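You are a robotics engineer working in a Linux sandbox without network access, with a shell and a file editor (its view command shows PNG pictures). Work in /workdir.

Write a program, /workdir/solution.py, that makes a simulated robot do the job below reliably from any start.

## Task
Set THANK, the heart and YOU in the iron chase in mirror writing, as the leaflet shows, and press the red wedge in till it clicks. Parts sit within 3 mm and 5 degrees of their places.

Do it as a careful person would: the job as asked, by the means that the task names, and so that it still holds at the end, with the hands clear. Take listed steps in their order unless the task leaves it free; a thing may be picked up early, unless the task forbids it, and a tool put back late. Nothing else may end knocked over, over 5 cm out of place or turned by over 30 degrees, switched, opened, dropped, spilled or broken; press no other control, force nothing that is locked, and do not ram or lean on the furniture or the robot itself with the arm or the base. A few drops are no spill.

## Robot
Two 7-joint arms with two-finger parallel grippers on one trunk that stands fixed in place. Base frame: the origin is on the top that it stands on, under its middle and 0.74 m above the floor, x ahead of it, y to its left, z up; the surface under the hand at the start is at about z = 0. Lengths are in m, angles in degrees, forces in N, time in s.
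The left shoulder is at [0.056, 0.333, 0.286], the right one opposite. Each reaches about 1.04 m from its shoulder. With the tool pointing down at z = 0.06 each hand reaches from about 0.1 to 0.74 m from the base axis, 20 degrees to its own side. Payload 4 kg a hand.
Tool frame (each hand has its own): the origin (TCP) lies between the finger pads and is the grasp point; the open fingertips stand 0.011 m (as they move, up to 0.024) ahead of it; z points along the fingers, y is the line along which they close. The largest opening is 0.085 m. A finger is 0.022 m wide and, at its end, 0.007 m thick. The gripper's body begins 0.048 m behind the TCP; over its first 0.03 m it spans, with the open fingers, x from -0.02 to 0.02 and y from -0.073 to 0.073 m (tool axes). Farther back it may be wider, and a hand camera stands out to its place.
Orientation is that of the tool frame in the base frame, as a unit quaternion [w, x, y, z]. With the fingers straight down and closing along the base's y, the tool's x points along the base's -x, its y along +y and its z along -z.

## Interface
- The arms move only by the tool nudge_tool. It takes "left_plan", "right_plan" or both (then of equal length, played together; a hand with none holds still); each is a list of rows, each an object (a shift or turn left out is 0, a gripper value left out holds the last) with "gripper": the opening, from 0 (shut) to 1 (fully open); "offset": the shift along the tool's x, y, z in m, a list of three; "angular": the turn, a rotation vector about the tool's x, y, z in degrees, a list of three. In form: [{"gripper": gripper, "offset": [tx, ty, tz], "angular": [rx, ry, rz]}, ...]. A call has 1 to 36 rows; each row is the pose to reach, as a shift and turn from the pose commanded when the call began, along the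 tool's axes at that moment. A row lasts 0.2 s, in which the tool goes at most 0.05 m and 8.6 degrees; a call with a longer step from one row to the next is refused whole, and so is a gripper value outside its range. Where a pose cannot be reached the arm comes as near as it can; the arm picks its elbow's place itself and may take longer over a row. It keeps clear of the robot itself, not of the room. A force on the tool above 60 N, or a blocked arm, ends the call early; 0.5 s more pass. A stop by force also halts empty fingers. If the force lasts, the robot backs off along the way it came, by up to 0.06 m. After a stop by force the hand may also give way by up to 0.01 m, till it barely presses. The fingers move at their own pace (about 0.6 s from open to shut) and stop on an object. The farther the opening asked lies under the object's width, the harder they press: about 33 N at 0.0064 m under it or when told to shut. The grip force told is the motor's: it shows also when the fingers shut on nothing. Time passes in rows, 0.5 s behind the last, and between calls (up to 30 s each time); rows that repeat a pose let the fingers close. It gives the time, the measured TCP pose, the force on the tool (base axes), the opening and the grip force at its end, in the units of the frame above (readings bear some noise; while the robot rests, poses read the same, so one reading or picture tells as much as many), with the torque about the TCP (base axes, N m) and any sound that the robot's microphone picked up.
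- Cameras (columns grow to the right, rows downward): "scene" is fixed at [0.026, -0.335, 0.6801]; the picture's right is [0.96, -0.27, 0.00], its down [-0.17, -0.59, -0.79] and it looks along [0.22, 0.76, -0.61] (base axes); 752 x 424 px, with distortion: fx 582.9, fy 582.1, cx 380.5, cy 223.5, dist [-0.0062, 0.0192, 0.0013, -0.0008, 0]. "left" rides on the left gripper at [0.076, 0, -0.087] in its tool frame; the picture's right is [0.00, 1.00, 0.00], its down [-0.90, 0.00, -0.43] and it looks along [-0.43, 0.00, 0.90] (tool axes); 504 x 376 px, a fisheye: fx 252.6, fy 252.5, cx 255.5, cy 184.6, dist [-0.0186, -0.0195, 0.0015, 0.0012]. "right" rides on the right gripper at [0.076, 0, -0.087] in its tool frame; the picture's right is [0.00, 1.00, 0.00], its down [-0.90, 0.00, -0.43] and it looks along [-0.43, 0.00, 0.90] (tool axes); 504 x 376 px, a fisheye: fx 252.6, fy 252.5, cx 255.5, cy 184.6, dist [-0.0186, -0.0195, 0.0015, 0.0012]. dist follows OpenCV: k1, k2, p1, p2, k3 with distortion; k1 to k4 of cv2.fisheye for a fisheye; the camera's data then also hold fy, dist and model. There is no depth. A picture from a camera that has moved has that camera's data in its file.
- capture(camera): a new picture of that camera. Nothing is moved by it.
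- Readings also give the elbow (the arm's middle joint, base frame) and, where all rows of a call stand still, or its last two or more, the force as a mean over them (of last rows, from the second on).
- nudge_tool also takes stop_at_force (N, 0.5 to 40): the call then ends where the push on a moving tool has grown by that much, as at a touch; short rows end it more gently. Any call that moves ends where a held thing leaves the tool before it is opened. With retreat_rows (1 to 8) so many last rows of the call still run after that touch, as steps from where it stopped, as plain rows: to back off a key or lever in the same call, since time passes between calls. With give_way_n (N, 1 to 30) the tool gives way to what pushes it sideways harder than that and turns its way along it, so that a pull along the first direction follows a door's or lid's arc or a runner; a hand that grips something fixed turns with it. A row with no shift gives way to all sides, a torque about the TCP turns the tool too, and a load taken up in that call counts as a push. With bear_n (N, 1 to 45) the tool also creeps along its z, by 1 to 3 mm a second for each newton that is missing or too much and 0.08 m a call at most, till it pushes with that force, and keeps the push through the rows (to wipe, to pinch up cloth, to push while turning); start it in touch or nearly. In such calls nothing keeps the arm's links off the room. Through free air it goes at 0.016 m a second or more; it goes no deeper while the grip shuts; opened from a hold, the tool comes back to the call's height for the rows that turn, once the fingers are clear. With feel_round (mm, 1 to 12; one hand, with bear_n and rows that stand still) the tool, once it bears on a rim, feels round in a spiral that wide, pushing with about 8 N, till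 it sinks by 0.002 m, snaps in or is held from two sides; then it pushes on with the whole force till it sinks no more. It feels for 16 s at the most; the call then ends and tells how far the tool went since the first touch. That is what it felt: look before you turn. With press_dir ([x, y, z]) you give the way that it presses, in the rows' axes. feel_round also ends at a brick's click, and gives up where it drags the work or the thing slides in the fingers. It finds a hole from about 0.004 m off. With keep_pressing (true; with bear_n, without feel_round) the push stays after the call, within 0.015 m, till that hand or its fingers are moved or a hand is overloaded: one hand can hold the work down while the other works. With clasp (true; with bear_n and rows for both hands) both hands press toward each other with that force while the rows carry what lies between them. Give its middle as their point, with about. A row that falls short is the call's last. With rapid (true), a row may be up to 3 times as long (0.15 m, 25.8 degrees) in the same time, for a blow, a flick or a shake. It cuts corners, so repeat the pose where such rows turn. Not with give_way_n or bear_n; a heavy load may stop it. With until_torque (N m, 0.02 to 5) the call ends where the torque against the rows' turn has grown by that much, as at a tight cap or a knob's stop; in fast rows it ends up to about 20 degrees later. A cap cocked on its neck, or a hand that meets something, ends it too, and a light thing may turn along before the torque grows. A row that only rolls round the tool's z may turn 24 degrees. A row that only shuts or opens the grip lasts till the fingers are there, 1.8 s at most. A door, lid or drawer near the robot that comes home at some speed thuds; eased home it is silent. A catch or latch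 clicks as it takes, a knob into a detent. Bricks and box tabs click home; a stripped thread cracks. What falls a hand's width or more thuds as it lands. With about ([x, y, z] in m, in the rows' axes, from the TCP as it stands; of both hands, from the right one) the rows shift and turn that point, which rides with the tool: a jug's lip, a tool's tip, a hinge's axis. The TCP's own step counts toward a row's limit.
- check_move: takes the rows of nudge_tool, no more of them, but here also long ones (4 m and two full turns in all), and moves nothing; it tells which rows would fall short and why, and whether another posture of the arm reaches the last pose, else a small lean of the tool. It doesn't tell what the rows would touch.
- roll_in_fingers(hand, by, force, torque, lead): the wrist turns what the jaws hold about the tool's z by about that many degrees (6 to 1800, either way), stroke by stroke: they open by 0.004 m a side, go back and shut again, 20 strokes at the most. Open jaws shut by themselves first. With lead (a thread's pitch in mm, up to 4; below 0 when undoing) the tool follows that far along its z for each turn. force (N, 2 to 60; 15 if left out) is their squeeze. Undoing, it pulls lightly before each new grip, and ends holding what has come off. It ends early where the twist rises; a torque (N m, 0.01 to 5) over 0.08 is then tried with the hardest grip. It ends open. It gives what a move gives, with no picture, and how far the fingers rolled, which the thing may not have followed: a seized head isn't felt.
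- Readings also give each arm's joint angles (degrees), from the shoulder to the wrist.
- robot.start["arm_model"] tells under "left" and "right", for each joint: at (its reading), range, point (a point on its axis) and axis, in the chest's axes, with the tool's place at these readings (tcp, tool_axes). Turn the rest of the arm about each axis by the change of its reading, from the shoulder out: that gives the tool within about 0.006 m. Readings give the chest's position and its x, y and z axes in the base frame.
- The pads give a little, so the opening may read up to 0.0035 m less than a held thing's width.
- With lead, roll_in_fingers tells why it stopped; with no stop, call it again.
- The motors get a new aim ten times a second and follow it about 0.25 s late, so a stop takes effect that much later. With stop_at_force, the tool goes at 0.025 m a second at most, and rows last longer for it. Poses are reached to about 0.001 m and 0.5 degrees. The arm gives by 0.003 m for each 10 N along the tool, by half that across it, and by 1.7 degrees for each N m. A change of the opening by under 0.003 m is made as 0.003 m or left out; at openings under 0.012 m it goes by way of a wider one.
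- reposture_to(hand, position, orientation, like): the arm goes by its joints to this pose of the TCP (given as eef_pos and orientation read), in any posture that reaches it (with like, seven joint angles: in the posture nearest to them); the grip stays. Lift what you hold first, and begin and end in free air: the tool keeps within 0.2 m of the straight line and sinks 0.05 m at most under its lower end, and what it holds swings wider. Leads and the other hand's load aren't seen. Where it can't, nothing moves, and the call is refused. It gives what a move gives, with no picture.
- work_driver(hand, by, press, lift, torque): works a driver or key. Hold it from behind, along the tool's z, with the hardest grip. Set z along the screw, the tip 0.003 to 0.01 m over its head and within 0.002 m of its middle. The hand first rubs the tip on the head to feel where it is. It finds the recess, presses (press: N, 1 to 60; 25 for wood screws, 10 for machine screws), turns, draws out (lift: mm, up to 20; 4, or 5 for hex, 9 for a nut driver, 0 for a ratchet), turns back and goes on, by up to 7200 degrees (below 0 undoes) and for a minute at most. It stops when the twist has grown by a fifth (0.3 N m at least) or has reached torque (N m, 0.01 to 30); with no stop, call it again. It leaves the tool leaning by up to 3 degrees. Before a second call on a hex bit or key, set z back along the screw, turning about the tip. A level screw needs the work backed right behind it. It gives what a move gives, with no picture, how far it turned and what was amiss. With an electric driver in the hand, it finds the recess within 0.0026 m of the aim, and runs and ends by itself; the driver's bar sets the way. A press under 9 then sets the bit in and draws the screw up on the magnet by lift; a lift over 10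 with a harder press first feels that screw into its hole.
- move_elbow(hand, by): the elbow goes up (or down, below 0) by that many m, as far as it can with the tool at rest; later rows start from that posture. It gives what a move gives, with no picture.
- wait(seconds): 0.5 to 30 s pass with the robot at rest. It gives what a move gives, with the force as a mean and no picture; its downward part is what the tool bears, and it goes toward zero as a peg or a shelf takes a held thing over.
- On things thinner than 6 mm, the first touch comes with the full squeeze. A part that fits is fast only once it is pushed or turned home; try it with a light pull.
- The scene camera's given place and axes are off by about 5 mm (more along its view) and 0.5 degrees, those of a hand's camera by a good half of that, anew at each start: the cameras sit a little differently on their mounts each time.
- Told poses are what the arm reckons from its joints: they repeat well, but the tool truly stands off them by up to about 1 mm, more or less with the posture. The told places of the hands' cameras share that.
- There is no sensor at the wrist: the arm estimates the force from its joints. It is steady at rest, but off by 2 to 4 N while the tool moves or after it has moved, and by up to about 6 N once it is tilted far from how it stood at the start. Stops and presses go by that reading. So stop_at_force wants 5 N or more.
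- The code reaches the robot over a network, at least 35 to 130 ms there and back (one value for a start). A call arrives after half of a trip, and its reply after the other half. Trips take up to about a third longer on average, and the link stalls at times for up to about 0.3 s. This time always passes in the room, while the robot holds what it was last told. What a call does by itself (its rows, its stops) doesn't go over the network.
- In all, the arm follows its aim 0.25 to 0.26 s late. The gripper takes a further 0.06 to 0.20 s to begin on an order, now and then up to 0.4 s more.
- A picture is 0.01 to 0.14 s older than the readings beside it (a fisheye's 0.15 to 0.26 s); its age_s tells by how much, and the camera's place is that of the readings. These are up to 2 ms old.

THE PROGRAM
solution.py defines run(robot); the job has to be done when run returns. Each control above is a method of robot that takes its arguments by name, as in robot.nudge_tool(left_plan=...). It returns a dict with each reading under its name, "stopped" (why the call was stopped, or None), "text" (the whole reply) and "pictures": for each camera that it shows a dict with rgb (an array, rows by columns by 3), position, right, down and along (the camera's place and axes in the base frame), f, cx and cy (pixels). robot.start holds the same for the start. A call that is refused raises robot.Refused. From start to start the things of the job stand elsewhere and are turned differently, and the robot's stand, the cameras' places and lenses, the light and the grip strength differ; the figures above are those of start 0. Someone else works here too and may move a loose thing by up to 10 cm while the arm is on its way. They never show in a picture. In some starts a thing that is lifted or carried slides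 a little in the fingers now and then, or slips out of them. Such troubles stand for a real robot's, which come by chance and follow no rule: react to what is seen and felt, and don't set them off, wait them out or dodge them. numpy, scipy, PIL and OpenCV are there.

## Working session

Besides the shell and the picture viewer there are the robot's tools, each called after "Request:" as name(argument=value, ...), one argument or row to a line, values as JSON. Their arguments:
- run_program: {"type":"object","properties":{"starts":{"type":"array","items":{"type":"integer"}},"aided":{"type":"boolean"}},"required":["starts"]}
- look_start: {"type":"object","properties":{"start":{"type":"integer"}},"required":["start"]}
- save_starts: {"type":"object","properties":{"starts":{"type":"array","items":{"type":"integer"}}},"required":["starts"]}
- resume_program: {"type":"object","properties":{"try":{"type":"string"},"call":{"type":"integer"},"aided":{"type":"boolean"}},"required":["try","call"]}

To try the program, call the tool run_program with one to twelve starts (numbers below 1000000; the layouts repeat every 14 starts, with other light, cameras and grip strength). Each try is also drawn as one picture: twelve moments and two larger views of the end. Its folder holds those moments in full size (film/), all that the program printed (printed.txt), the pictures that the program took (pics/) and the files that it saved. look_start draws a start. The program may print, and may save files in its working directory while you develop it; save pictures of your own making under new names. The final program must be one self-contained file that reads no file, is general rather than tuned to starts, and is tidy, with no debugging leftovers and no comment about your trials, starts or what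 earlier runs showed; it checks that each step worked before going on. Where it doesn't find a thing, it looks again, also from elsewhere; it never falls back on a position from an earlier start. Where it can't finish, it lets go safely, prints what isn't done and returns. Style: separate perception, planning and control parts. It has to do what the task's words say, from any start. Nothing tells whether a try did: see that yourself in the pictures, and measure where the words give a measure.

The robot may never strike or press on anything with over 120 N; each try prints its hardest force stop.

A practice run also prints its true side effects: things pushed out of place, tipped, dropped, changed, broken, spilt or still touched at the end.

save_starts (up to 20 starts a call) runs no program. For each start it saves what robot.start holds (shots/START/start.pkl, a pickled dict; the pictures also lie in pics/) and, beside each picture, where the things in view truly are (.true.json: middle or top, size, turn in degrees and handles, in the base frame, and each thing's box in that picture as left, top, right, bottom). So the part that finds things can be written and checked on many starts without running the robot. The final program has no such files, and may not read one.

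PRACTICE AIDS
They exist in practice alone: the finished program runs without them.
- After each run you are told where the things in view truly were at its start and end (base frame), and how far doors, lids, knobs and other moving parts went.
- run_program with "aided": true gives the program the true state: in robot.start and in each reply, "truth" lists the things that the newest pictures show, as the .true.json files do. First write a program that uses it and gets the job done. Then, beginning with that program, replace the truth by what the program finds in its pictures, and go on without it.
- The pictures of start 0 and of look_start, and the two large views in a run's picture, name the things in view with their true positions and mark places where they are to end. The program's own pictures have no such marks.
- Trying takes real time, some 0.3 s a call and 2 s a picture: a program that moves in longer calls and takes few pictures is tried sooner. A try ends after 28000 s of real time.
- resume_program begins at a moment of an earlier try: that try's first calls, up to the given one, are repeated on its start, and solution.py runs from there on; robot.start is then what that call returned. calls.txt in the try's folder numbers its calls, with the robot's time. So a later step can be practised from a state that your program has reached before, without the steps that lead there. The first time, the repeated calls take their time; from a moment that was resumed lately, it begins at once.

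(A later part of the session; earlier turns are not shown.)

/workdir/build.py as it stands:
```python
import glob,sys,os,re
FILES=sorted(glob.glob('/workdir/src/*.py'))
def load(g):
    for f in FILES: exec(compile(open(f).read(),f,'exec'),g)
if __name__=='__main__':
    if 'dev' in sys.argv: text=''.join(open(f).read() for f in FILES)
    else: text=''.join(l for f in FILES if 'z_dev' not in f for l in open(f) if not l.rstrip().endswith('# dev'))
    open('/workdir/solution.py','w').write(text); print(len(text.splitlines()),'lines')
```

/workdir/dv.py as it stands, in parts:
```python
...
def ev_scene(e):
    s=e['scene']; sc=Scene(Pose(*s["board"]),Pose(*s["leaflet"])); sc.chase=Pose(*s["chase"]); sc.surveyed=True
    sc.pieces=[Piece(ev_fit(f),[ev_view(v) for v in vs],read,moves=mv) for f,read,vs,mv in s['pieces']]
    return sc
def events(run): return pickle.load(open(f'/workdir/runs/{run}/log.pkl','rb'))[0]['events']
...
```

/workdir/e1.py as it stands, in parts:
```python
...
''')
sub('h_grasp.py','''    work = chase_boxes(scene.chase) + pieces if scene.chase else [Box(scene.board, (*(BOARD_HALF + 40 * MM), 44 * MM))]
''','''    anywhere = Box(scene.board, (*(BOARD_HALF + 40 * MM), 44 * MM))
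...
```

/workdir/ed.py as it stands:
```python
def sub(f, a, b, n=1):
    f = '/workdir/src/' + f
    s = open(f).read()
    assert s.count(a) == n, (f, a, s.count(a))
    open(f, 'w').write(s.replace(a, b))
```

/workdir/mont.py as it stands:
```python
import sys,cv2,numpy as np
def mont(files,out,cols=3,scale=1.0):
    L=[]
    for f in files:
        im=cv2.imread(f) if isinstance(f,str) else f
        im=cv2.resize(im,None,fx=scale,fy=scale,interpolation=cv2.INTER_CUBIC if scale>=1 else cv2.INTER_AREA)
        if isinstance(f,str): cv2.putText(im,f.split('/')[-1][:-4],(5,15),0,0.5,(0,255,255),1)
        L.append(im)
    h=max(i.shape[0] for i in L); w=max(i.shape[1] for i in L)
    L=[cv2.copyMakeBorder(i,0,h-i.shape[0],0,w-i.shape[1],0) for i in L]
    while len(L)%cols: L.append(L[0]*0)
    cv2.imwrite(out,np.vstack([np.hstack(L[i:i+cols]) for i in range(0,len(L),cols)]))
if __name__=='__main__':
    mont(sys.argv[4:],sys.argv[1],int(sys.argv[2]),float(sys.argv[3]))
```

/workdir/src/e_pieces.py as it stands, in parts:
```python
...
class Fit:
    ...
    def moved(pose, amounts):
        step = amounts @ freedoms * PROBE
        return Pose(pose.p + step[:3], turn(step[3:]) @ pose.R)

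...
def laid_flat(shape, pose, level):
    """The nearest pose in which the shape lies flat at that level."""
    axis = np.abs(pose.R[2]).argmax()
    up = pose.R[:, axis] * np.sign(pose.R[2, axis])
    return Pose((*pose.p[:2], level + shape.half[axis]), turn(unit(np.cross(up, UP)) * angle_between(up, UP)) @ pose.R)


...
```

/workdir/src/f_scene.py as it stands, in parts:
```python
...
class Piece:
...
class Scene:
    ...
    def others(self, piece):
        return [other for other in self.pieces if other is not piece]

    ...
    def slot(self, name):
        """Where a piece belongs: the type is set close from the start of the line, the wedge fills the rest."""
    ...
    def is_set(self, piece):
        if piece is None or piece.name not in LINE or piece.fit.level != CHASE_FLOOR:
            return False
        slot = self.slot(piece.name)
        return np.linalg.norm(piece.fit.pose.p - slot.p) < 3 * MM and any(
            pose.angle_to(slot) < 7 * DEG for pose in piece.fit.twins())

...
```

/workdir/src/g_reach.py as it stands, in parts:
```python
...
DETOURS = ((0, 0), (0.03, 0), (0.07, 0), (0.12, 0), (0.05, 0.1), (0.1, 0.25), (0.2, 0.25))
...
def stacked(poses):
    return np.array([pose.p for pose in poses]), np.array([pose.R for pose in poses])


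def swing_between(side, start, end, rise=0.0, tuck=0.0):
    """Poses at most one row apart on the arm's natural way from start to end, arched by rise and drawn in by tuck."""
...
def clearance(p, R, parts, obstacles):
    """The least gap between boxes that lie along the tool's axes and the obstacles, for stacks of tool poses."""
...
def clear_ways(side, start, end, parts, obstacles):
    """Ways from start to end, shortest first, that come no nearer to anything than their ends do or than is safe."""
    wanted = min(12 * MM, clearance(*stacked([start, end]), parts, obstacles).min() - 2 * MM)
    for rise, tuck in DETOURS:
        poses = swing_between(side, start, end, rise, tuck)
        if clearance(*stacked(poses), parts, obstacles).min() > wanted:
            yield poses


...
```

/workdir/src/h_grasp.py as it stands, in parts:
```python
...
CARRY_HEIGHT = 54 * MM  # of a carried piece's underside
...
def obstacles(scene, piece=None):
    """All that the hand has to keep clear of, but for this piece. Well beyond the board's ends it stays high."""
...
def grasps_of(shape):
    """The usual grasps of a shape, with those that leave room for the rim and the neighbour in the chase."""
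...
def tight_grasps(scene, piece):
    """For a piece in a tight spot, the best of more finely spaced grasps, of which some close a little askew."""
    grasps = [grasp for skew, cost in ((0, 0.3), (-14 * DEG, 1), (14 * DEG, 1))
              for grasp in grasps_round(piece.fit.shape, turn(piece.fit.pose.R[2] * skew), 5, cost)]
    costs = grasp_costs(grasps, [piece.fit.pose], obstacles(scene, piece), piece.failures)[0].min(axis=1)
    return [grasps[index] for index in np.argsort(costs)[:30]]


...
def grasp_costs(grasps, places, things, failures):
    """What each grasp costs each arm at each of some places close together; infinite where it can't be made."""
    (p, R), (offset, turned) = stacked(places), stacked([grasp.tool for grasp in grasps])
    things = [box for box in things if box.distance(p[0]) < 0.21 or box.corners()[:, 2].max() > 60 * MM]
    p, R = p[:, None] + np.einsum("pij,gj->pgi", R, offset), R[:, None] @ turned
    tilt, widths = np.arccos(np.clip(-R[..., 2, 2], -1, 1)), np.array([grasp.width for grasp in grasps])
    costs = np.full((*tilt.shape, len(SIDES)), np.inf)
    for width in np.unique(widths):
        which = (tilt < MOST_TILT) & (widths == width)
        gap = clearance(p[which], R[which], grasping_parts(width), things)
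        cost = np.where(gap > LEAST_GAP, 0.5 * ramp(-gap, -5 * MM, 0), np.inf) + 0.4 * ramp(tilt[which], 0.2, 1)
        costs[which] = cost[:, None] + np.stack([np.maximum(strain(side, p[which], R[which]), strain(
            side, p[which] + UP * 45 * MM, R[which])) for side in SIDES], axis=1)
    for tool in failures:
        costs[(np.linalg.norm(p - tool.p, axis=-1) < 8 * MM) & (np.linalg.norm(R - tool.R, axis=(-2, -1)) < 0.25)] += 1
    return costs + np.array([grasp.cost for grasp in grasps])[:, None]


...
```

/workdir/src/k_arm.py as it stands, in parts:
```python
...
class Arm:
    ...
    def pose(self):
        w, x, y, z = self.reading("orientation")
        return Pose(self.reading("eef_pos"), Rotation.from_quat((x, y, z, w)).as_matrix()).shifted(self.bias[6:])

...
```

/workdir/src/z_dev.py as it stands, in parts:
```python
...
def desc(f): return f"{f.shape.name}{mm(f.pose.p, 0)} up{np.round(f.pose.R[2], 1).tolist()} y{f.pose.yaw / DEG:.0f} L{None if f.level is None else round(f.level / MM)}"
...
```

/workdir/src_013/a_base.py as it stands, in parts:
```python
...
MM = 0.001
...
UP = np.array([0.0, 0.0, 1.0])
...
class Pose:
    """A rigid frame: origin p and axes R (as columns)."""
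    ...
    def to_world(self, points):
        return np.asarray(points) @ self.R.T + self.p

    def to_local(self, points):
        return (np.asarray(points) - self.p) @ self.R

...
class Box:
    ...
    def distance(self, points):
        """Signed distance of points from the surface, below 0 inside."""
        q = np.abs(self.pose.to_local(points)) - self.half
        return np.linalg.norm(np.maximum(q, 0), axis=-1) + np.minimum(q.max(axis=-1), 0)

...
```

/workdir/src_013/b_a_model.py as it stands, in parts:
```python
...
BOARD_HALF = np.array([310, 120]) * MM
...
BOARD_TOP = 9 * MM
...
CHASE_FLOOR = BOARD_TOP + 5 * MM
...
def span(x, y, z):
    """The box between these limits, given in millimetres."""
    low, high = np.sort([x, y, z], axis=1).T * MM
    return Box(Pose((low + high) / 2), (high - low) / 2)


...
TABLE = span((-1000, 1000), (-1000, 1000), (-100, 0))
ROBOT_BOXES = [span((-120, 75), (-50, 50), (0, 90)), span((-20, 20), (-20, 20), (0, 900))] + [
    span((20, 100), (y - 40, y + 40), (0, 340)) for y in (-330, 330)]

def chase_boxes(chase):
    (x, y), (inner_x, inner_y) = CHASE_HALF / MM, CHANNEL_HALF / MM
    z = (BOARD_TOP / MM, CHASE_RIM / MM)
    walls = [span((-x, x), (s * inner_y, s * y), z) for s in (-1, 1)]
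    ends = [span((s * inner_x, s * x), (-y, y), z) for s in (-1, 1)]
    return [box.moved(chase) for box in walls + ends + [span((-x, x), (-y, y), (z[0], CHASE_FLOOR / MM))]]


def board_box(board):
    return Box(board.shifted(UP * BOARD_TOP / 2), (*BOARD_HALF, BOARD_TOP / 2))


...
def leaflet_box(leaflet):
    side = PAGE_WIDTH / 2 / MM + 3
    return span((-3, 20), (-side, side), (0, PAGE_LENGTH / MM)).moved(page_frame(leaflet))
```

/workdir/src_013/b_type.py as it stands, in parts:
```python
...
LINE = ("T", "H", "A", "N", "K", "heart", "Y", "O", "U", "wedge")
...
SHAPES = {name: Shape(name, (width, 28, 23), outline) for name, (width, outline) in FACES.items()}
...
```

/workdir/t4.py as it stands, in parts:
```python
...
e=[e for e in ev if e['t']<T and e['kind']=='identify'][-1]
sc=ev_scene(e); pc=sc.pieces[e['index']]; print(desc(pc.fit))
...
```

View /workdir/v/t.png

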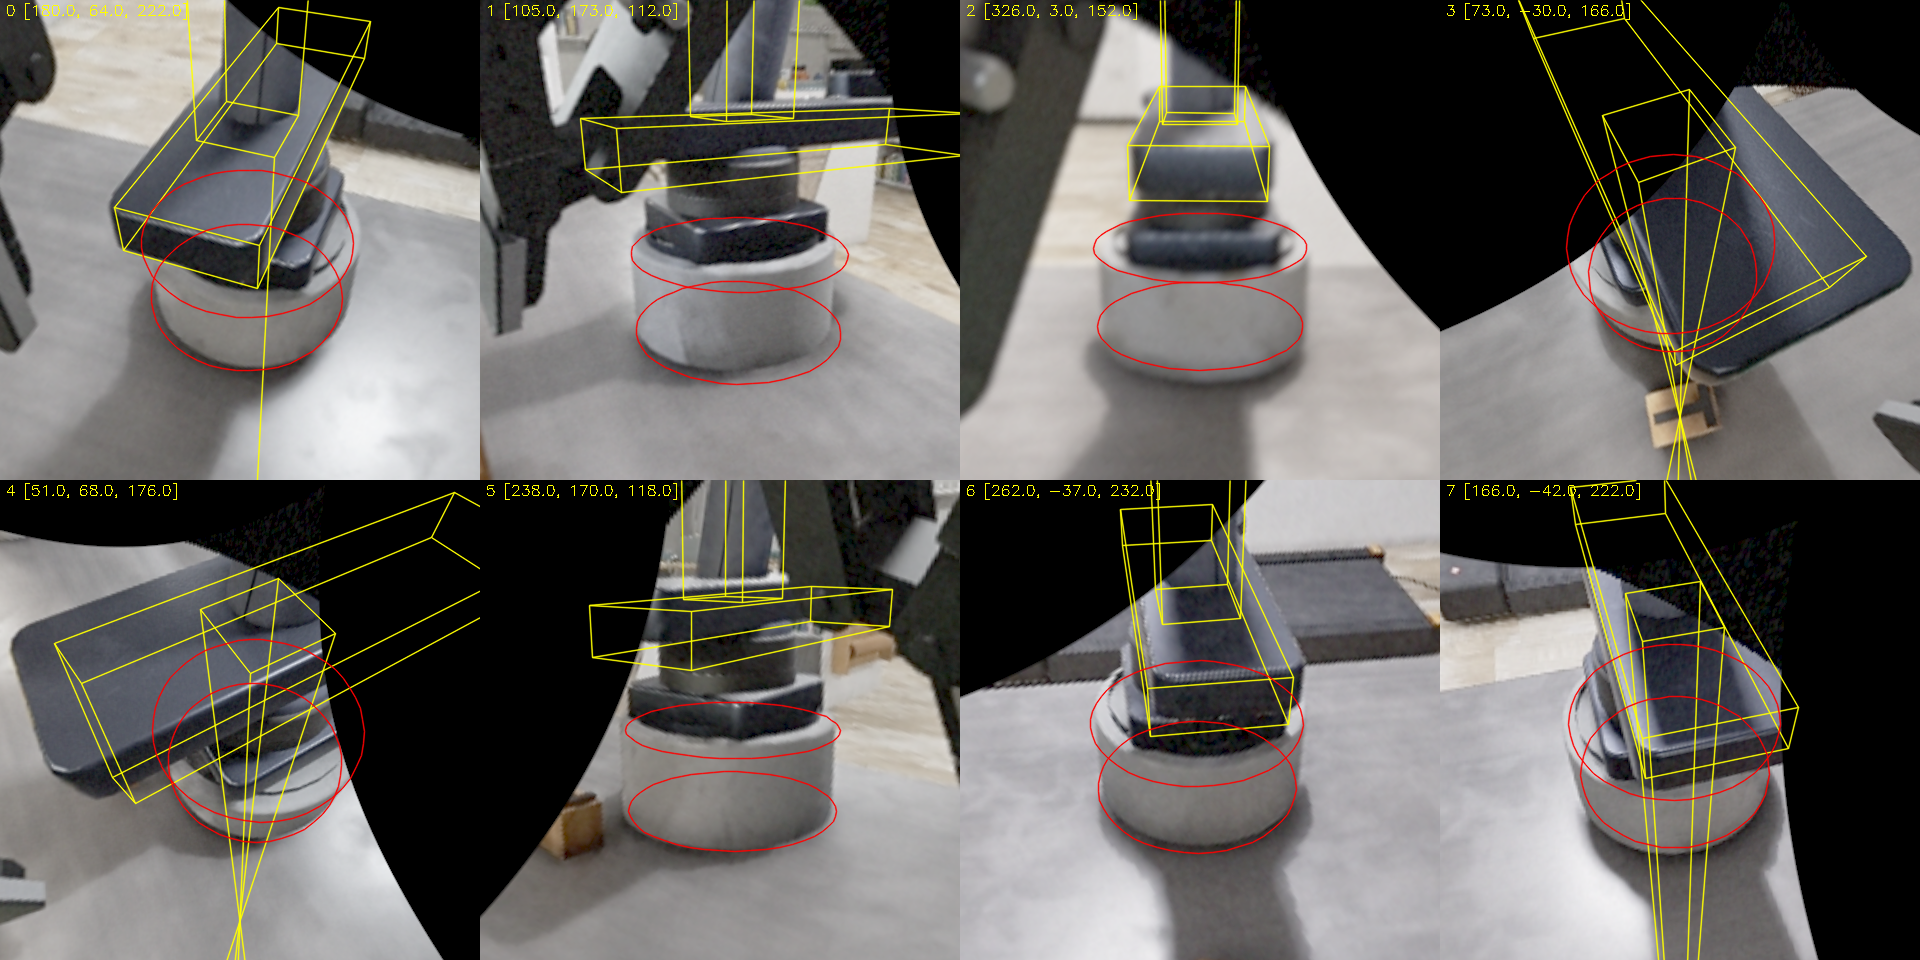

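```bash
cd /workdir && cat src/e_pieces.py; cat mc2.py
```

```text
# ======================================================================================================
# Perception: the pieces, by drawing their shapes and comparing that with the pictures
# ======================================================================================================

PATCH_REACH, PATCH_STEP, OVERSAMPLING = 29 * MM, 1 * MM, 3
PATCH_SIZE = 2 * round(PATCH_REACH / PATCH_STEP) + 1
LAYERS = (255 * np.eye(4)).tolist()
DISC = cv2.getStructuringElement(cv2.MORPH_ELLIPSE, (9, 9))
CUBE_TURNS = Rotation.create_group("O").as_matrix().round()
TURNS_BETWEEN = [about_z(yaw * DEG) for yaw in range(0, 360, 18) if yaw % 90]
FREE, FLAT = np.eye(6), np.eye(6)[[0, 1, 5]]
PROBE = np.array([0.6 * MM] * 3 + [2.5 * DEG] * 3)


class Surroundings:
    """What may hide a piece, what it may rest on, and what has a piece's colours without being it."""

    def __init__(self, board, chase, leaflet, others=()):
        self.board, self.chase, self.others = board, chase, list(others)
        self.supports = [board_box(board)] + chase_boxes(chase) + self.others
        self.marks = span((-110, -87), (-25, 25), (CHASE_FLOOR / MM, CHASE_RIM / MM)).moved(chase)
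        self.solids = self.supports + ROBOT_BOXES + [leaflet_box(leaflet)]
        self.coloured = [box.grown(1.5 * MM) for box in self.others] + [leaflet_box(leaflet).grown(4 * MM)]

    def backdrops(self, eye, rays):
        """The rays that end on the bare mat, and those that end on the chase."""
        on_chase = Box(self.chase, (*CHASE_HALF, CHASE_RIM)).grown(2 * MM).hit(eye, rays) < np.inf
        return self.inside_mat(eye, rays, 3 * MM) & ~on_chase, on_chase

    def inside_mat(self, eye, rays, margin):
        on_top = self.board.to_local(eye + rays * ((BOARD_TOP - eye[2]) / np.minimum(rays[..., 2:], -1e-9)))
        return (np.abs(on_top[..., :2]) < MAT_HALF - margin).all(axis=-1)

    def lookalikes(self, eye, rays):
        """For wood and for red, the rays that end on something else of that colour."""
        border = (self.supports[0].grown(1.5 * MM).hit(eye, rays) < np.inf) & ~self.inside_mat(eye, rays, 1.5 * MM)
        both = hidden(eye, eye + 10 * rays, self.coloured)
        return np.stack([both | border, both | (self.marks.hit(eye, rays) < np.inf)], axis=-1)

    def allows(self, fit):
        """Whether a piece could be there, neither sunk into something nor hanging in the air."""
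        sunk = any(box.distance(fit.pose.p) < 5 * MM for box in self.supports + [TABLE])
        return not sunk and self.height_over(fit.pose.to_world(fit.shape.skin)) < 6 * MM

    def height_over(self, points):
        """How far these points could sink before the first of them rests on something."""
        sky, floor = points * (1, 1, 0) + UP, np.zeros(len(points))
        for box in self.supports:
            if box.distance(points[0]) < 45 * MM:
                floor = np.maximum(floor, 1 - Box(box.pose, box.half - (MM, MM, 0)).hit(sky, -UP))
        return (points[:, 2] - floor).min()

    def beyond_edges(self, point):
        """For board and chase, how far the point lies outside its nearest edge, and which way that edge faces."""
        for frame, half in ((self.board, BOARD_HALF), (self.chase, CHASE_HALF)):
            local = frame.to_local(point)[:2]
            axis = (np.abs(local) - half).argmax()
            yield abs(local[axis]) - half[axis], frame.R[:, axis] * np.sign(local[axis])

    def levels(self, point):
        """The heights at which a piece near this point could lie flat."""
        (board, _), (chase, _) = self.beyond_edges(point)
        fixed = ((0, board > 0), (BOARD_TOP, board < 8 * MM and chase > 0), (CHASE_RIM, chase < 8 * MM),
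                 (CHASE_FLOOR, chase < 0))
        return [level for level, possible in fixed if possible] + [
            box.corners()[:, 2].max() for box in self.others if np.linalg.norm((box.pose.p - point)[:2]) < 16 * MM]

    def leanings(self, point):
        """The directions in which a piece near this point could lean off an edge or off another piece."""
        (board, off_board), (chase, off_chase) = self.beyond_edges(point)
        across = self.chase.R[:, 1]
        ways = [off_board] * int(-12 * MM < board < 24 * MM) + [off_chase] * int(-12 * MM < chase < 24 * MM)
        ways += [across, -across] * int(chase < -8 * MM)
        return ways + [unit((point - box.pose.p) * (1, 1, 0)) for box in self.others if box.distance(point) < 14 * MM]


class Patch:
    """What one view shows round one piece, as a pinhole camera aimed at it would see that. Three layers tell how
    warm each place is, whether it has a piece's colour and whether it is red. Anything may show where there is a
    lookalike behind; a fourth layer charges for such places, so that a fit gains nothing by uncovering them."""

    def __init__(self, view, near, surroundings):
        eye, centre = view.pose.p, near.pose.p
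        along = unit(centre - eye)
        right = unit(np.cross(view.pose.R[:, 1], along))
        self.view, self.distance = view, np.linalg.norm(centre - eye)
        self.frame = Pose(eye, np.stack([right, np.cross(along, right), along], axis=1))
        points = ground_grid(Pose(centre, self.frame.R), (PATCH_REACH, PATCH_REACH), PATCH_STEP)
        pixels, rays = view.project(points), points - eye
        depth = near.hit(eye, rays)
        own = depth < np.inf
        covered = hidden(eye, eye + rays * np.where(own, depth, 0)[..., None], surroundings.solids)
        usable = view.shows(eye + rays * np.where(own, depth, 1)[..., None], 2 * MM)
        usable &= cv2.dilate(np.uint8(covered), np.ones((3, 3))) == 0
        brightness, warm, wood, red, green, burnt = (view.sample(image, pixels) for image in (
            view.brightness, view.warm, view.wood, view.red, view.green, view.burnt))
        # Glare makes wood and iron alike pale, but leaves the mat green.
        pale = ramp(brightness, 105, 145) * np.maximum(1 - wood - red - green, 0)
        on_mat, on_chase = surroundings.backdrops(eye, rays)
        clear = usable * (1 - burnt * ~on_mat) * (1 - pale * on_chase)
        self.visible, self.worth = clear[own].mean(), min(1, 0.18 / self.distance)
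        self.blur = math.hypot(self.distance / 200, 0.4 * MM) / PATCH_STEP
        lit, lookalike = ramp(brightness, 10, 40), surroundings.lookalikes(eye, rays)
        alike, sure = lookalike.any(axis=-1), warm[own & usable & (wood + red > 0.7)]
        scale = max(np.percentile(sure, 75), 8) if len(sure) > 40 else 30

        def layers(*images):
            return np.float32(np.stack(np.broadcast_arrays(*images), axis=-1)).reshape(-1, 4)

        self.seen = layers(warm / scale, wood + red + pale * on_mat, red, 0)
        self.background = self.seen * layers(alike, alike, lookalike[..., 1], 0) + np.float32([0, 0, 0, 1])
        self.weight = layers(1 - burnt, 0.4 * lit, 0.4 * lit * (1 - burnt), 0.28 * own * alike) * layers(*[clear] * 4)
        self.weight *= self.worth

    def outline(self, points):
        """Places on the oversampled canvas, in sixteenths of a pixel."""
        q = self.frame.to_local(points)
        at = (q[..., :2] / q[..., 2:] * self.distance + PATCH_REACH) / PATCH_STEP
        return np.int32(((at + 0.5) * OVERSAMPLING - 0.5) * 16)

    def draw(self, shape, pose):
        """How much of each pixel is filled by the sides across x, y and z and by the raised face or the chamfers."""
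        canvas = np.zeros((PATCH_SIZE * OVERSAMPLING, PATCH_SIZE * OVERSAMPLING, 4), np.uint8)
        eye, body = pose.to_local(self.frame.p), self.outline(pose.to_world(shape.body))
        sides = [(cv2.convexHull(body[corners]), axis) for axis, sign, place, corners in shape.sides
                 if sign * (eye[axis] - place) > 0]
        extra = self.outline(pose.to_world(shape.face)) if shape.face.size else [cv2.convexHull(body)]
        extra = [(polygon, 3) for polygon in extra]
        for polygon, layer in sides + extra if shape.face.size and eye[2] > shape.half[2] - RELIEF else extra + sides:
            cv2.fillPoly(canvas, [polygon], LAYERS[layer], shift=4)
        drawn = cv2.resize(canvas, (PATCH_SIZE, PATCH_SIZE), interpolation=cv2.INTER_AREA) * np.float32(1 / 255)
        return cv2.GaussianBlur(drawn, (0, 0), self.blur).reshape(-1, 4)

    def errors(self, shape, pose, blur=0.0):
        """Drawn minus seen. Each side is given the light that suits it best; a black face has no warmth."""
        drawn = self.draw(shape, pose)
        errors = (1 - drawn @ np.ones((4, 1), np.float32)) * self.background - self.seen
        lit = drawn[:, :3 + int(shape.redness[3])]
        weighted = (lit * self.weight[:, :1]).T
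        light = np.linalg.solve(weighted @ lit + 3 * np.eye(len(weighted)), 3 * 0.8 - weighted @ errors[:, 0])
        errors[:, 0] += lit @ np.float32(np.clip(light, 0.12, 1.6))
        errors[:, 1] += drawn @ np.float32([1, 1, 1, shape.redness[3]])
        errors[:, 1] += (1 - shape.redness[3]) * drawn[:, 3] * np.minimum(self.seen[:, 1], 0.6)
        errors[:, 2] += drawn @ shape.redness
        errors *= self.weight
        return (cv2.GaussianBlur(errors.reshape(PATCH_SIZE, -1, 4), (0, 0), blur) if blur else errors).ravel()

    def lacks(self, fit):
        """Whether enough of the place of this fit is in sight to tell that the piece isn't there."""
        sides = self.draw(fit.shape, fit.pose)[:, :3].T * self.weight[:, 1] / (0.4 * self.worth)
        return sides.sum() > 150 and (sides @ self.seen[:, 1] < 0.3 * sides.sum(axis=1) + 8).all()


def patches_of(views, near, surroundings, count=4):
    """The best few views of a place, from as different directions as there are."""
    centre = near.pose.p
    patches = [Patch(view, near, surroundings) for view in views
               if np.linalg.norm(view.pose.p - centre) < 0.36 and view.shows(centre[None], -3 * MM)[0]]
    patches, chosen = [patch for patch in patches if patch.visible > 0.45], []

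    def use(patch):
        apart = min([angle_between(patch.frame.R[:, 2], other.frame.R[:, 2]) for other in chosen] + [40 * DEG])
        return patch.visible / patch.distance ** 2 * (apart + 5 * DEG)

    while patches and len(chosen) < count:
        chosen.append(max(patches, key=use))
        patches.remove(chosen[-1])
    return chosen


@dataclass
class Fit:
    shape: Shape
    pose: Pose
    cost: float = math.inf
    level: float = None  # the height of what it lies flat on; None for a piece that leans

    @property
    def box(self):
        return Box(self.pose, self.shape.half)

    @property
    def lean(self):
        """How far the piece is from lying flat on one of its sides."""
        return math.acos(min(1, np.abs(self.pose.R[2]).max()))

    @property
    def doubt(self):
        """The cost, raised for positions that are rare or have more ways to match by chance."""
        leaning = 1 if self.level is not None else 1.15 if self.lean > 9 * DEG else 1.6
        return self.cost * leaning * (1.15 if self.pose.R[2, 2] < -0.7 else 1)

    def twins(self):
        """The poses in which the piece looks just the same."""
        return [self.pose] + [self.pose * Pose.flat(0, 0, math.pi)] * (self.shape.name in SAME_TURNED_ROUND)

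    def agrees_with(self, other):
        return self.shape is other.shape and any(pose.angle_to(other.pose) < 40 * DEG for pose in self.twins())


def mismatch(patches, shape, pose, blur=0.0):
    return np.concatenate([patch.errors(shape, pose, blur) for patch in patches])


def missed_share(patches, fit):
    """The errors of a fit as a share of all that there is to explain."""
    errors = mismatch(patches, fit.shape, fit.pose).reshape(-1, 4)
    seen = np.concatenate([patch.weight * (patch.seen - patch.background * (
        1 - patch.draw(fit.shape, fit.pose).sum(axis=1, keepdims=True))) for patch in patches])
    return np.square(errors[:, :3]).sum() / (np.square(seen[:, :3]).sum() + 1)


def refine(patches, shape, pose, freedoms, surroundings=None, rounds=6, blur=0.0):
    """Moves a shape along the freedoms (shifts and turns in base axes) until it matches the patches best.
    With surroundings it is also held to rest on them."""

    def moved(pose, amounts):
        step = amounts @ freedoms * PROBE
        return Pose(pose.p + step[:3], turn(step[3:]) @ pose.R)

    def errors(pose):
        gap = surroundings.height_over(pose.to_world(shape.skin)) if surroundings else 0.0
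        return np.r_[mismatch(patches, shape, pose, blur), np.clip(gap / MM, -6, 6)]

    now, probes = errors(pose), np.eye(len(freedoms))
    for _ in range(rounds):
        slope = np.stack([errors(moved(pose, probe)) - errors(moved(pose, -probe)) for probe in probes]) / 2
        step = -np.linalg.solve(slope @ slope.T + 0.05 * probes, slope @ now)
        step /= max(1, np.abs(step).max() / 4)
        tried = [(errors(moved(pose, k * step)), k) for k in (0.4, 1, 2)]
        after, k = min(tried, key=lambda result: result[0] @ result[0])
        if after @ after > 0.998 * (now @ now):
            break
        pose, now = moved(pose, k * step), after
    return Fit(shape, pose, float(now @ now))


def laid_flat(shape, pose, level):
    """The nearest pose in which the shape lies flat at that level."""
    axis = np.abs(pose.R[2]).argmax()
    up = pose.R[:, axis] * np.sign(pose.R[2, axis])
    return Pose((*pose.p[:2], level + shape.half[axis]), turn(unit(np.cross(up, UP)) * angle_between(up, UP)) @ pose.R)


def fitted(patches, shape, pose, level, surroundings, **options):
    """A fit that lies flat at the level or, with none, leans as it likes."""
    if level is None:
        return refine(patches, shape, pose, FREE, surroundings, **options)
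    return replace(refine(patches, shape, laid_flat(shape, pose, level), FLAT, **options), level=level)


def rough_fits(patches, centre, surroundings):
    """Fits of a plain block that fills the same outlines: one for each level and one for each way of leaning."""
    filled = [copy.copy(patch) for patch in patches]
    for patch in filled:
        solid = cv2.morphologyEx(patch.seen.reshape(PATCH_SIZE, -1, 4), cv2.MORPH_CLOSE, DISC).reshape(-1, 4)
        patch.seen = solid * np.float32([1, 1, 0, 0])
        patch.background = np.maximum(patch.seen * (patch.background[:, 1:2] != 0), np.float32([0, 0, 0, 1]))
    yaws, fits = [about_z(yaw * DEG) for yaw in (0, 30, 60)], []
    for level in surroundings.levels(centre):
        fits.append([fitted(filled, PLAIN_BLOCK, Pose(centre, R), level, surroundings, rounds=8, blur=1.5)
                     for R in yaws])
    for way in surroundings.leanings(centre):
        tip = turn(np.cross(UP, way) * 25 * DEG)
        freedoms = np.vstack([FREE[:3], np.r_[0, 0, 0, tip[:, 2]]])
        fits.append([refine(filled, PLAIN_BLOCK, Pose(centre, tip @ R), freedoms, surroundings, 8, 1.5) for R in yaws])
    return [min(tries, key=lambda fit: fit.cost) for tries in fits]


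def best_round(patches, fit, turns, count, surroundings):
    """The best few fits of any shape that has the middle of this fit and is turned from it by one of the turns."""
    middle, guesses = fit.pose * Pose(fit.shape.middle), []
    for shape, R in itertools.product(SHAPES.values(), turns):
        pose = middle * Pose(R=R) * Pose(-shape.middle)
        guesses.append((shape, pose if fit.level is None else laid_flat(shape, pose, fit.level)))
    guesses.sort(key=lambda guess: np.square(mismatch(patches, *guess, 1.5)).sum())
    return [fitted(patches, *guess, fit.level, surroundings) for guess in guesses[:count]]


def rivals(patches, fit, surroundings):
    """The best fits in the same place: several with the face the same way, one with it on each other side."""
    fits = best_round(patches, fit, [R for R in CUBE_TURNS if R[2, 2] == 1], 6, surroundings)
    for normal in np.vstack([np.eye(3)[:2], -np.eye(3)]):
        fits += best_round(patches, fit, [R for R in CUBE_TURNS if R[:, 2] @ normal == 1], 1, surroundings)
    return fits


def recognise(patches, centre, surroundings):
    """Fits of the likeliest shapes in their likeliest positions."""
    fits, roughs = [], rough_fits(patches, centre, surroundings)
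    for rough in roughs:
        if rough.cost < 1.8 * min(other.cost for other in roughs):
            fits += best_round(patches, rough, list(CUBE_TURNS) + TURNS_BETWEEN, 5, surroundings)
    best = min(fits, key=lambda fit: fit.doubt)
    fits += [fitted(patches, best.shape, best.pose, level, surroundings)
             for level in surroundings.levels(best.pose.p) if level != best.level]
    return fits + rivals(patches, min(fits, key=lambda fit: fit.doubt), surroundings)


def piece_spots(views, surroundings):
    """Places on and round the board that have a piece's colours in all views and aren't explained otherwise."""
    step = 3 * MM
    points = ground_grid(surroundings.board.shifted(UP * 17 * MM), BOARD_HALF + 0.12, step)
    votes, voters = np.zeros(points.shape[:2]), np.zeros(points.shape[:2])
    for view in views:
        eye, pixels = view.pose.p, view.project(points)
        colours = np.stack([view.sample(view.wood, pixels), view.sample(view.red, pixels)], axis=-1)
        explained = surroundings.lookalikes(eye, points - eye)
        weight = (view.shows(points) & ~hidden(eye, points, ROBOT_BOXES) & ~explained.all(axis=-1)) * ramp(
            -np.linalg.norm(points - eye, axis=-1), -0.4, -0.2)
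        votes += weight * cv2.morphologyEx((colours * ~explained).max(axis=-1), cv2.MORPH_CLOSE, np.ones((3, 3)))
        voters += weight * ~explained[..., 0]
    score = cv2.GaussianBlur(votes, (0, 0), 1.7) / (cv2.GaussianBlur(voters, (0, 0), 1.7) + 0.15)
    peaks = (score == maximum_filter(score, 11, mode="constant", cval=1)) & (score > 0.42)
    return list(points[peaks][np.argsort(-score[peaks])])
from mc import *
import mc
def sample(n,xr,yr):
    out=[]
    while len(out)<n:
        p=np.array([rng.uniform(*xr),rng.uniform(*yr),0]); sh=SHAPES[rng.choice(LINE)]
        R=about_z(rng.uniform(0,7))@(np.eye(3) if rng.random()<0.5 else CUBE_TURNS[rng.integers(24)])
        on=(np.abs(sc.board.to_local(p)[:2])<BOARD_HALF).all()
        f=Fit(sh,laid_flat(sh,Pose(p,R),BOARD_TOP*on),level=BOARD_TOP*on)
        sk=f.pose.to_world(sh.skin)
        if all(b.distance(sk).min()>0.3*MM for b in chase_boxes(sc.chase)+[leaflet_box(sc.leaflet)]+ROBOT_BOXES+([] if on else [board_box(sc.board)])): out.append(f)
    return out
SET=[Piece(Fit(SHAPES[n],sc.slot(n),level=CHASE_FLOOR),[],True) for n in LINE[:5]]
def feasible(f,grasps):
    pc=Piece(f,[]); sc.pieces=[pc]+SET
    return np.isfinite(grasp_costs(grasps,[f.pose],obstacles(sc,pc),[])).any()
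F=sample(1500,(0.11,0.395),(0.15,0.46)); K=2.5; im=np.full((900,900,3),255,np.uint8); cnt=np.zeros(4,int)
px=lambda p:(int((p[0]-0.07)*1000*K),int((0.48-p[1])*1000*K))
for b in [board_box(sc.board),leaflet_box(sc.leaflet),*ROBOT_BOXES,*chase_boxes(sc.chase)]:
    cv2.polylines(im,[cv2.convexHull(np.int32([px(c) for c in b.corners()]))],True,(0,0,0))
for f in F:
    k=0 if feasible(f,grasps_of(f.shape)) else 1 if feasible(f,FINE[f.shape.name]) else 2 if any(feasible(replace(f,pose=Pose(f.pose.p,about_z(a*DEG)@f.pose.R)),FINE[f.shape.name]) for a in (-15,15)) else 3
    cnt[k]+=1; cv2.circle(im,px(f.pose.p),4,[(0,180,0),(255,0,0),(0,200,255),(0,0,255)][k],-1)
print(cnt); cv2.imwrite('v/t.png',im)
```

```bash
cd /workdir && export OMP_NUM_THREADS=1 OPENBLAS_NUM_THREADS=1 && python3 - <<'E'
from ed import sub
sub('b_a_model.py','''ROBOT_BOXES = [span((-120, 75), (-50, 50), (0, 90)), span((-20, 20), (-20, 20), (0, 900))] + [
    span((20, 100), (y - 40, y + 40), (0, 340)) for y in (-330, 330)]''','''TRUNK_LEDGE = span((-120, 75), (-30, 30), (85, 112))
ROBOT_BOXES = [TRUNK_LEDGE, span((-54, 54), (-38, 38), (0, 85)), span((-38, 38), (-54, 54), (0, 64)),
               span((-20, 20), (-20, 20), (0, 900))] + [span((20, 100), (y - 40, y + 40), (0, 340)) for y in (-330, 330)]''')
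sub('h_grasp.py','''    p, R = p[:, None] + np.einsum''','''    things.append(TRUNK_LEDGE.moved(Pose(-UP * CARRY_HEIGHT)))  # the hand must not come up under it
    p, R = p[:, None] + np.einsum''')
sub('g_reach.py','''    wanted = min(12 * MM, clearance(*stacked([start, end]), parts, obstacles).min() - 2 * MM)
    for rise, tuck in DETOURS:
        poses = swing_between(side, start, end, rise, tuck)
        if clearance(*stacked(poses), parts, obstacles).min() > wanted:
            yield poses''','''    wanted = [min(12 * MM, clearance(*stacked([start, end]), parts, [box]).min() - 2 * MM) for box in obstacles]
    for rise, tuck in DETOURS:
        poses = swing_between(side, start, end, rise, tuck)
        p, R = stacked(poses)
        if all(clearance(p, R, parts, [box]).min() > gap for box, gap in zip(obstacles, wanted)):
            yield poses''')
E
cat t4.py; head -30 mc.py; grep -h -A0 "gone:" runs/0{14,15,17,20}_*/log.txt | wc -l
```

```text
from dv import *
ev=events(sys.argv[1]); T=float(sys.argv[2])
e=[e for e in ev if e['t']<T and e['kind']=='identify'][-1]
sc=ev_scene(e); pc=sc.pieces[e['index']]; print(desc(pc.fit))
t0=time.time(); tg=tight_grasps(sc,pc); print(time.time()-t0)
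r=Routes(sc,pc,tg,len(sys.argv)>3); S=list(itertools.islice(r.steps(False),60)); print(len(S),time.time()-t0)
for s in S[:8]:
    tool,down=pc.fit.pose*s.grasp.tool,s.place.pose*s.grasp.tool
    parts = laden_parts(s.grasp.width, Fit(pc.fit.shape, s.grasp.tool.inverse()))
    W=list(clear_ways(s.side, raised(tool,pc.fit.box), raised(down, s.place.box), parts, obstacles(sc, pc)))
    rest=from_heading(s.side,*RESTING[s.side])
    W2=list(clear_ways(s.side, rest, backed_off(tool), hand_boxes(0.04), obstacles(sc)))
    print(s.side,s.grasp.width,s.grasp.cost,desc(s.place), np.round(tool.R[:,2],2),[len(w) for w in W],[len(w) for w in W2])
# feasibility of picking for random places
from dv import *
import __main__
ev=events('015_start48'); e=[e for e in ev if e['kind']=='identify'][0]; sc=ev_scene(e); sc.pieces=[]
rng=np.random.default_rng(0)
def sample(n,xr,yr):
    out=[]
    while len(out)<n:
        p=np.array([rng.uniform(*xr),rng.uniform(*yr),0]); sh=SHAPES[rng.choice(LINE)]
        R=about_z(rng.uniform(0,7))@(np.eye(3) if rng.random()<0.7 else CUBE_TURNS[rng.integers(24)])
        on=(np.abs(sc.board.to_local(p)[:2])<BOARD_HALF).all()
        f=Fit(sh,laid_flat(sh,Pose(p,R),BOARD_TOP*on),level=BOARD_TOP*on)
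        sk=f.pose.to_world(sh.skin)
        if all(b.distance(sk).min()>1*MM for b in chase_boxes(sc.chase)[:4]+[leaflet_box(sc.leaflet)]+ROBOT_BOXES+([] if on else [board_box(sc.board)])) and chase_boxes(sc.chase)[4].distance(p)>0.02: out.append(f)
    return out
def feasible(f,grasps):
    pc=Piece(f,[]); sc.pieces=[pc]
    return np.isfinite(grasp_costs(grasps,[f.pose],obstacles(sc,pc),[])).any()
def fine(shape,step):
    def grasp(closing, approach, tip, cost, sets=False):
        width = 2 * abs(closing @ shape.half)
        R = np.stack([np.cross(closing, approach), closing, approach], axis=1)
        return Grasp(Pose(tip - approach * tip_advance(width), R), width, cost, sets)
    grasps, axes = [], np.eye(3)
    for axis, sign, angle in itertools.product(range(3), (-1, 1), np.arange(0, 360, step) * DEG):
        approach = turn(axes[axis] * angle) @ axes[axis - 1]
        middle = shape.middle * (1 - axes[axis])
        grasps += [grasp(sign * axes[axis], approach, middle + reach * MM * approach, 0) for reach in (4,0,-3.5)]
    return grasps
FINE={n:fine(s,5) for n,s in SHAPES.items()}
87
```

```bash
cd /workdir && export OMP_NUM_THREADS=1 OPENBLAS_NUM_THREADS=1 && sed -i 's/^    things.append(TRUNK/    things.append(TRUNK/' src/h_grasp.py && cat > mc3.py <<'E'
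# feasibility of picking after a random move of up to 10 cm
from dv import *
import os
rng=np.random.default_rng(int(sys.argv[1]))
runs={}
for d in sorted(os.listdir('runs')):
    if d[:3] in('015','017','020','014') and os.path.exists(f'runs/{d}/log.pkl'): runs[int(d.split('start')[1])%14]=d
if not os.path.exists('v/layouts.pkl'):
    L={}
    for k,d in runs.items():
        ev=events(d); t0=ev[0]['t']; e=[e for e in ev if e['t']<t0+0.5][-1]; L[k]=e['scene']
    pickle.dump(L,open('v/layouts.pkl','wb'))
L=pickle.load(open('v/layouts.pkl','rb'))
bad=[];n=0;t0=time.time()
while time.time()-t0<float(sys.argv[2]):
    k=rng.choice(list(L)); sc=ev_scene(dict(scene=L[k])); pc=sc.pieces[rng.integers(len(sc.pieces))]
    if pc.name not in LINE: continue
    i=LINE.index(pc.name)
    sc.pieces=[p for p in sc.pieces if p.name not in LINE[:i]]+[Piece(Fit(SHAPES[m],sc.slot(m),level=CHASE_FLOOR),[],True) for m in LINE[:i]]
    for p in sc.pieces: p.read=True
    a=rng.uniform(0,7); p=pc.fit.pose.p+rng.uniform(0.04,0.1)*np.array([math.cos(a),math.sin(a),0])
    on=(np.abs(sc.board.to_local(p)[:2])<BOARD_HALF).all(); sh=pc.fit.shape
    f=Fit(sh,laid_flat(sh,Pose(p,pc.fit.pose.R),BOARD_TOP*on),level=BOARD_TOP*on); sk=f.pose.to_world(sh.skin)
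    if not all(b.distance(sk).min()>1*MM for b in chase_boxes(sc.chase)+[leaflet_box(sc.leaflet)]+ROBOT_BOXES+[o.fit.box for o in sc.others(pc)]+([] if on else [board_box(sc.board)])): continue
    pc.fit=f; n+=1
    if np.isfinite(grasp_costs(grasps_of(sh),[f.pose],obstacles(sc,pc),[])).any(): continue
    sc.pieces=[p for p in sc.pieces if p is pc or p.spare or sc.is_set(p)]
    if np.isfinite(grasp_costs(tight_grasps(sc,pc),[f.pose],obstacles(sc,pc),[])).any(): continue
    bad.append((k,desc(f))); print(k,desc(f),flush=True)
print(len(bad),'of',n,sorted(L))
E
timeout 400 python3 mc3.py 0 1 && (python3 mc3.py 1 200 > /tmp/a.txt & python3 mc3.py 2 200 > /tmp/b.txt; wait; sort -k2 /tmp/a.txt /tmp/b.txt | cut -c1-70 | head -70; tail -qn1 /tmp/a.txt /tmp/b.txt); python3 t4.py 020_start75 110 1
```

```text
T[74.0, -29.0, 12.0] up[0.0, 0.0, 1.0] y-13 L0
0.160383939743042
60 2.9116594791412354
left 0.028 0.08 T[186.0, 15.0, 20.0] up[0.0, 0.0, 1.0] y-30 L9 [-0.49  0.11 -0.87] [3, 5] [24, 25, 26, 29, 24, 26, 33]
left 0.028 0.08 T[186.0, 105.0, 20.0] up[0.0, 0.0, 1.0] y-90 L9 [-0.49  0.11 -0.87] [11] [24, 25, 26, 29, 24, 26, 33]
left 0.028 0.08 T[186.0, 105.0, 20.0] up[0.0, 0.0, 1.0] y-120 L9 [-0.49  0.11 -0.87] [] [24, 25, 26, 29, 24, 26, 33]
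left 0.028 0.08 T[186.0, 105.0, 20.0] up[0.0, 0.0, 1.0] y-60 L9 [-0.49  0.11 -0.87] [7, 7] [24, 25, 26, 29, 24, 26, 33]
left 0.028 0.08 T[186.0, 105.0, 20.0] up[0.0, 0.0, 1.0] y-30 L9 [-0.49  0.11 -0.87] [5, 6] [24, 25, 26, 29, 24, 26, 33]
left 0.028 0.08 T[306.0, 15.0, 20.0] up[0.0, 0.0, 1.0] y-30 L9 [-0.49  0.11 -0.87] [6, 7, 9] [24, 25, 26, 29, 24, 26, 33]
left 0.028 0.08 T[321.0, 165.0, 20.0] up[0.0, 0.0, 1.0] y-90 L9 [-0.49  0.11 -0.87] [12, 12] [24, 25, 26, 29, 24, 26, 33]
left 0.028 0.08 T[321.0, 165.0, 20.0] up[0.0, 0.0, 1.0] y-60 L9 [-0.49  0.11 -0.87] [9, 11, 14] [24, 25, 26, 29, 24, 26, 33]Traceback (most recent call last):
  File "/workdir/mc3.py", line 11, in <module>
    ev=events(d); t0=ev[0]['t']; e=[e for e in ev if e['t']<t0+0.5][-1]; L[k]=e['scene']
  File "/workdir/dv.py", line 56, in events
    def events(run): return pickle.load(open(f'/workdir/runs/{run}/log.pkl','rb'))[0]['events']
                            ~~~~~~~~~~~~~~~~~~~~~~~~~~~~~~~~~~~~~~~~~~~~~~~~~~~~~~~~~^^^^^^^^^^
KeyError: 'events'
```

```bash
cd /workdir && export OMP_NUM_THREADS=1 OPENBLAS_NUM_THREADS=1 && sed -i "s/in('015','017','020','014')/in('015','017','020')/" mc3.py && timeout 400 python3 mc3.py 0 1 && (python3 mc3.py 1 200 > /tmp/a.txt & python3 mc3.py 2 200 > /tmp/b.txt; wait; sort -k2 /tmp/a.txt /tmp/b.txt | cut -c1-70 | head -60; tail -qn1 /tmp/a.txt /tmp/b.txt)
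```

```text
0 of 74 [0, 1, 2, 3, 4, 5, 6, 7, 8, 10, 11, 13]
0 A[211.0, 403.0, 20.0] up[0.0, 0.0, 1.0] y112 L9
7 A[64.0, 272.0, 12.0] up[-1.0, 0.0, 0.0] y0 L0
8 A[75.0, 1.0, 12.0] up[-0.0, 0.0, 1.0] y42 L0
8 A[77.0, 11.0, 12.0] up[-0.0, 0.0, 1.0] y42 L0
8 A[83.0, -0.0, 12.0] up[-0.0, 0.0, 1.0] y42 L0
11 H[425.0, 63.0, 12.0] up[0.0, 0.0, 1.0] y137 L0
8 K[141.0, 391.0, 12.0] up[0.0, 0.0, 1.0] y5 L0
8 K[142.0, 422.0, 12.0] up[0.0, 0.0, 1.0] y5 L0
13 K[210.0, 379.0, 20.0] up[0.0, 0.0, 1.0] y-34 L9
13 K[211.0, 382.0, 20.0] up[0.0, 0.0, 1.0] y-34 L9
13 K[211.0, 386.0, 20.0] up[0.0, 0.0, 1.0] y-34 L9
13 K[212.0, 318.0, 20.0] up[0.0, 0.0, 1.0] y-34 L9
13 K[212.0, 373.0, 20.0] up[0.0, 0.0, 1.0] y-34 L9
13 K[212.0, 380.0, 20.0] up[0.0, 0.0, 1.0] y-34 L9
13 K[212.0, 380.0, 20.0] up[0.0, 0.0, 1.0] y-34 L9
13 K[213.0, 320.0, 20.0] up[0.0, 0.0, 1.0] y-34 L9
3 K[419.0, 523.0, 12.0] up[0.0, 0.0, 1.0] y64 L0
0 K[464.0, 487.0, 12.0] up[0.0, 0.0, 1.0] y168 L0
0 K[478.0, 502.0, 12.0] up[0.0, 0.0, 1.0] y168 L0
7 K[48.0, 263.0, 12.0] up[0.0, 0.0, 1.0] y-11 L0
7 K[50.0, 265.0, 12.0] up[0.0, 0.0, 1.0] y-11 L0
1 N[141.0, 386.0, 11.0] up[1.0, 0.0, 0.0] y0 L0
1 N[143.0, 379.0, 11.0] up[1.0, 0.0, 0.0] y0 L0
5 N[211.0, 397.0, 20.0] up[0.0, 0.0, 1.0] y-147 L9
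10 O[213.0, 388.0, 20.0] up[0.0, 0.0, 1.0] y20 L9
5 T[68.0, 27.0, 12.0] up[0.0, 0.0, 1.0] y-13 L0
5 T[68.0, 8.0, 12.0] up[0.0, 0.0, 1.0] y-13 L0
13 T[75.0, 0.0, 12.0] up[0.0, 0.0, 1.0] y140 L0
13 T[77.0, 8.0, 12.0] up[0.0, 0.0, 1.0] y140 L0
13 T[80.0, -2.0, 12.0] up[0.0, 0.0, 1.0] y140 L0
13 T[82.0, -5.0, 12.0] up[0.0, 0.0, 1.0] y140 L0
6 T[94.0, -78.0, 12.0] up[0.0, 0.0, 1.0] y59 L0
6 T[97.0, -74.0, 12.0] up[0.0, 0.0, 1.0] y59 L0
6 U[215.0, 405.0, 19.0] up[1.0, 0.0, 0.0] y0 L9
4 U[420.0, 65.0, 12.0] up[0.0, 0.0, 1.0] y148 L0
6 Y[208.0, 376.0, 20.0] up[0.0, 0.0, 1.0] y41 L9
11 Y[209.0, 387.0, 20.0] up[0.0, 0.0, 1.0] y146 L9
11 Y[210.0, 358.0, 20.0] up[0.0, 0.0, 1.0] y146 L9
6 Y[234.0, 552.0, 20.0] up[0.0, 0.0, 1.0] y41 L9
7 Y[51.0, 59.0, 14.0] up[0.0, -1.0, 0.0] y99 L0
7 Y[55.0, 55.0, 14.0] up[0.0, -1.0, 0.0] y99 L0
7 Y[61.0, 54.0, 14.0] up[0.0, -1.0, 0.0] y99 L0
7 Y[70.0, -23.0, 14.0] up[0.0, -1.0, 0.0] y99 L0
7 Y[70.0, 14.0, 14.0] up[0.0, -1.0, 0.0] y99 L0
7 Y[74.0, 11.0, 14.0] up[0.0, -1.0, 0.0] y99 L0
7 Y[76.0, 13.0, 14.0] up[0.0, -1.0, 0.0] y99 L0
10 heart[421.0, 533.0, 12.0] up[0.0, 0.0, 1.0] y143 L0
24 of 12971 [0, 1, 2, 3, 4, 5, 6, 7, 8, 10, 11, 13]
29 of 13042 [0, 1, 2, 3, 4, 5, 6, 7, 8, 10, 11, 13]
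8 wedge[135.0, 319.0, 10.0] up[0.0, 0.0, 1.0] y125 L0
8 wedge[136.0, 322.0, 10.0] up[0.0, 0.0, 1.0] y125 L0
8 wedge[137.0, 373.0, 10.0] up[0.0, 0.0, 1.0] y125 L0
8 wedge[138.0, 348.0, 10.0] up[0.0, 0.0, 1.0] y125 L0
1 wedge[67.0, 20.0, 10.0] up[0.0, 0.0, 1.0] y170 L0
1 wedge[68.0, 8.0, 10.0] up[0.0, 0.0, 1.0] y170 L0
29 of 13042 [0, 1, 2, 3, 4, 5, 6, 7, 8, 10, 11, 13]
24 of 12971 [0, 1, 2, 3, 4, 5, 6, 7, 8, 10, 11, 13]
```

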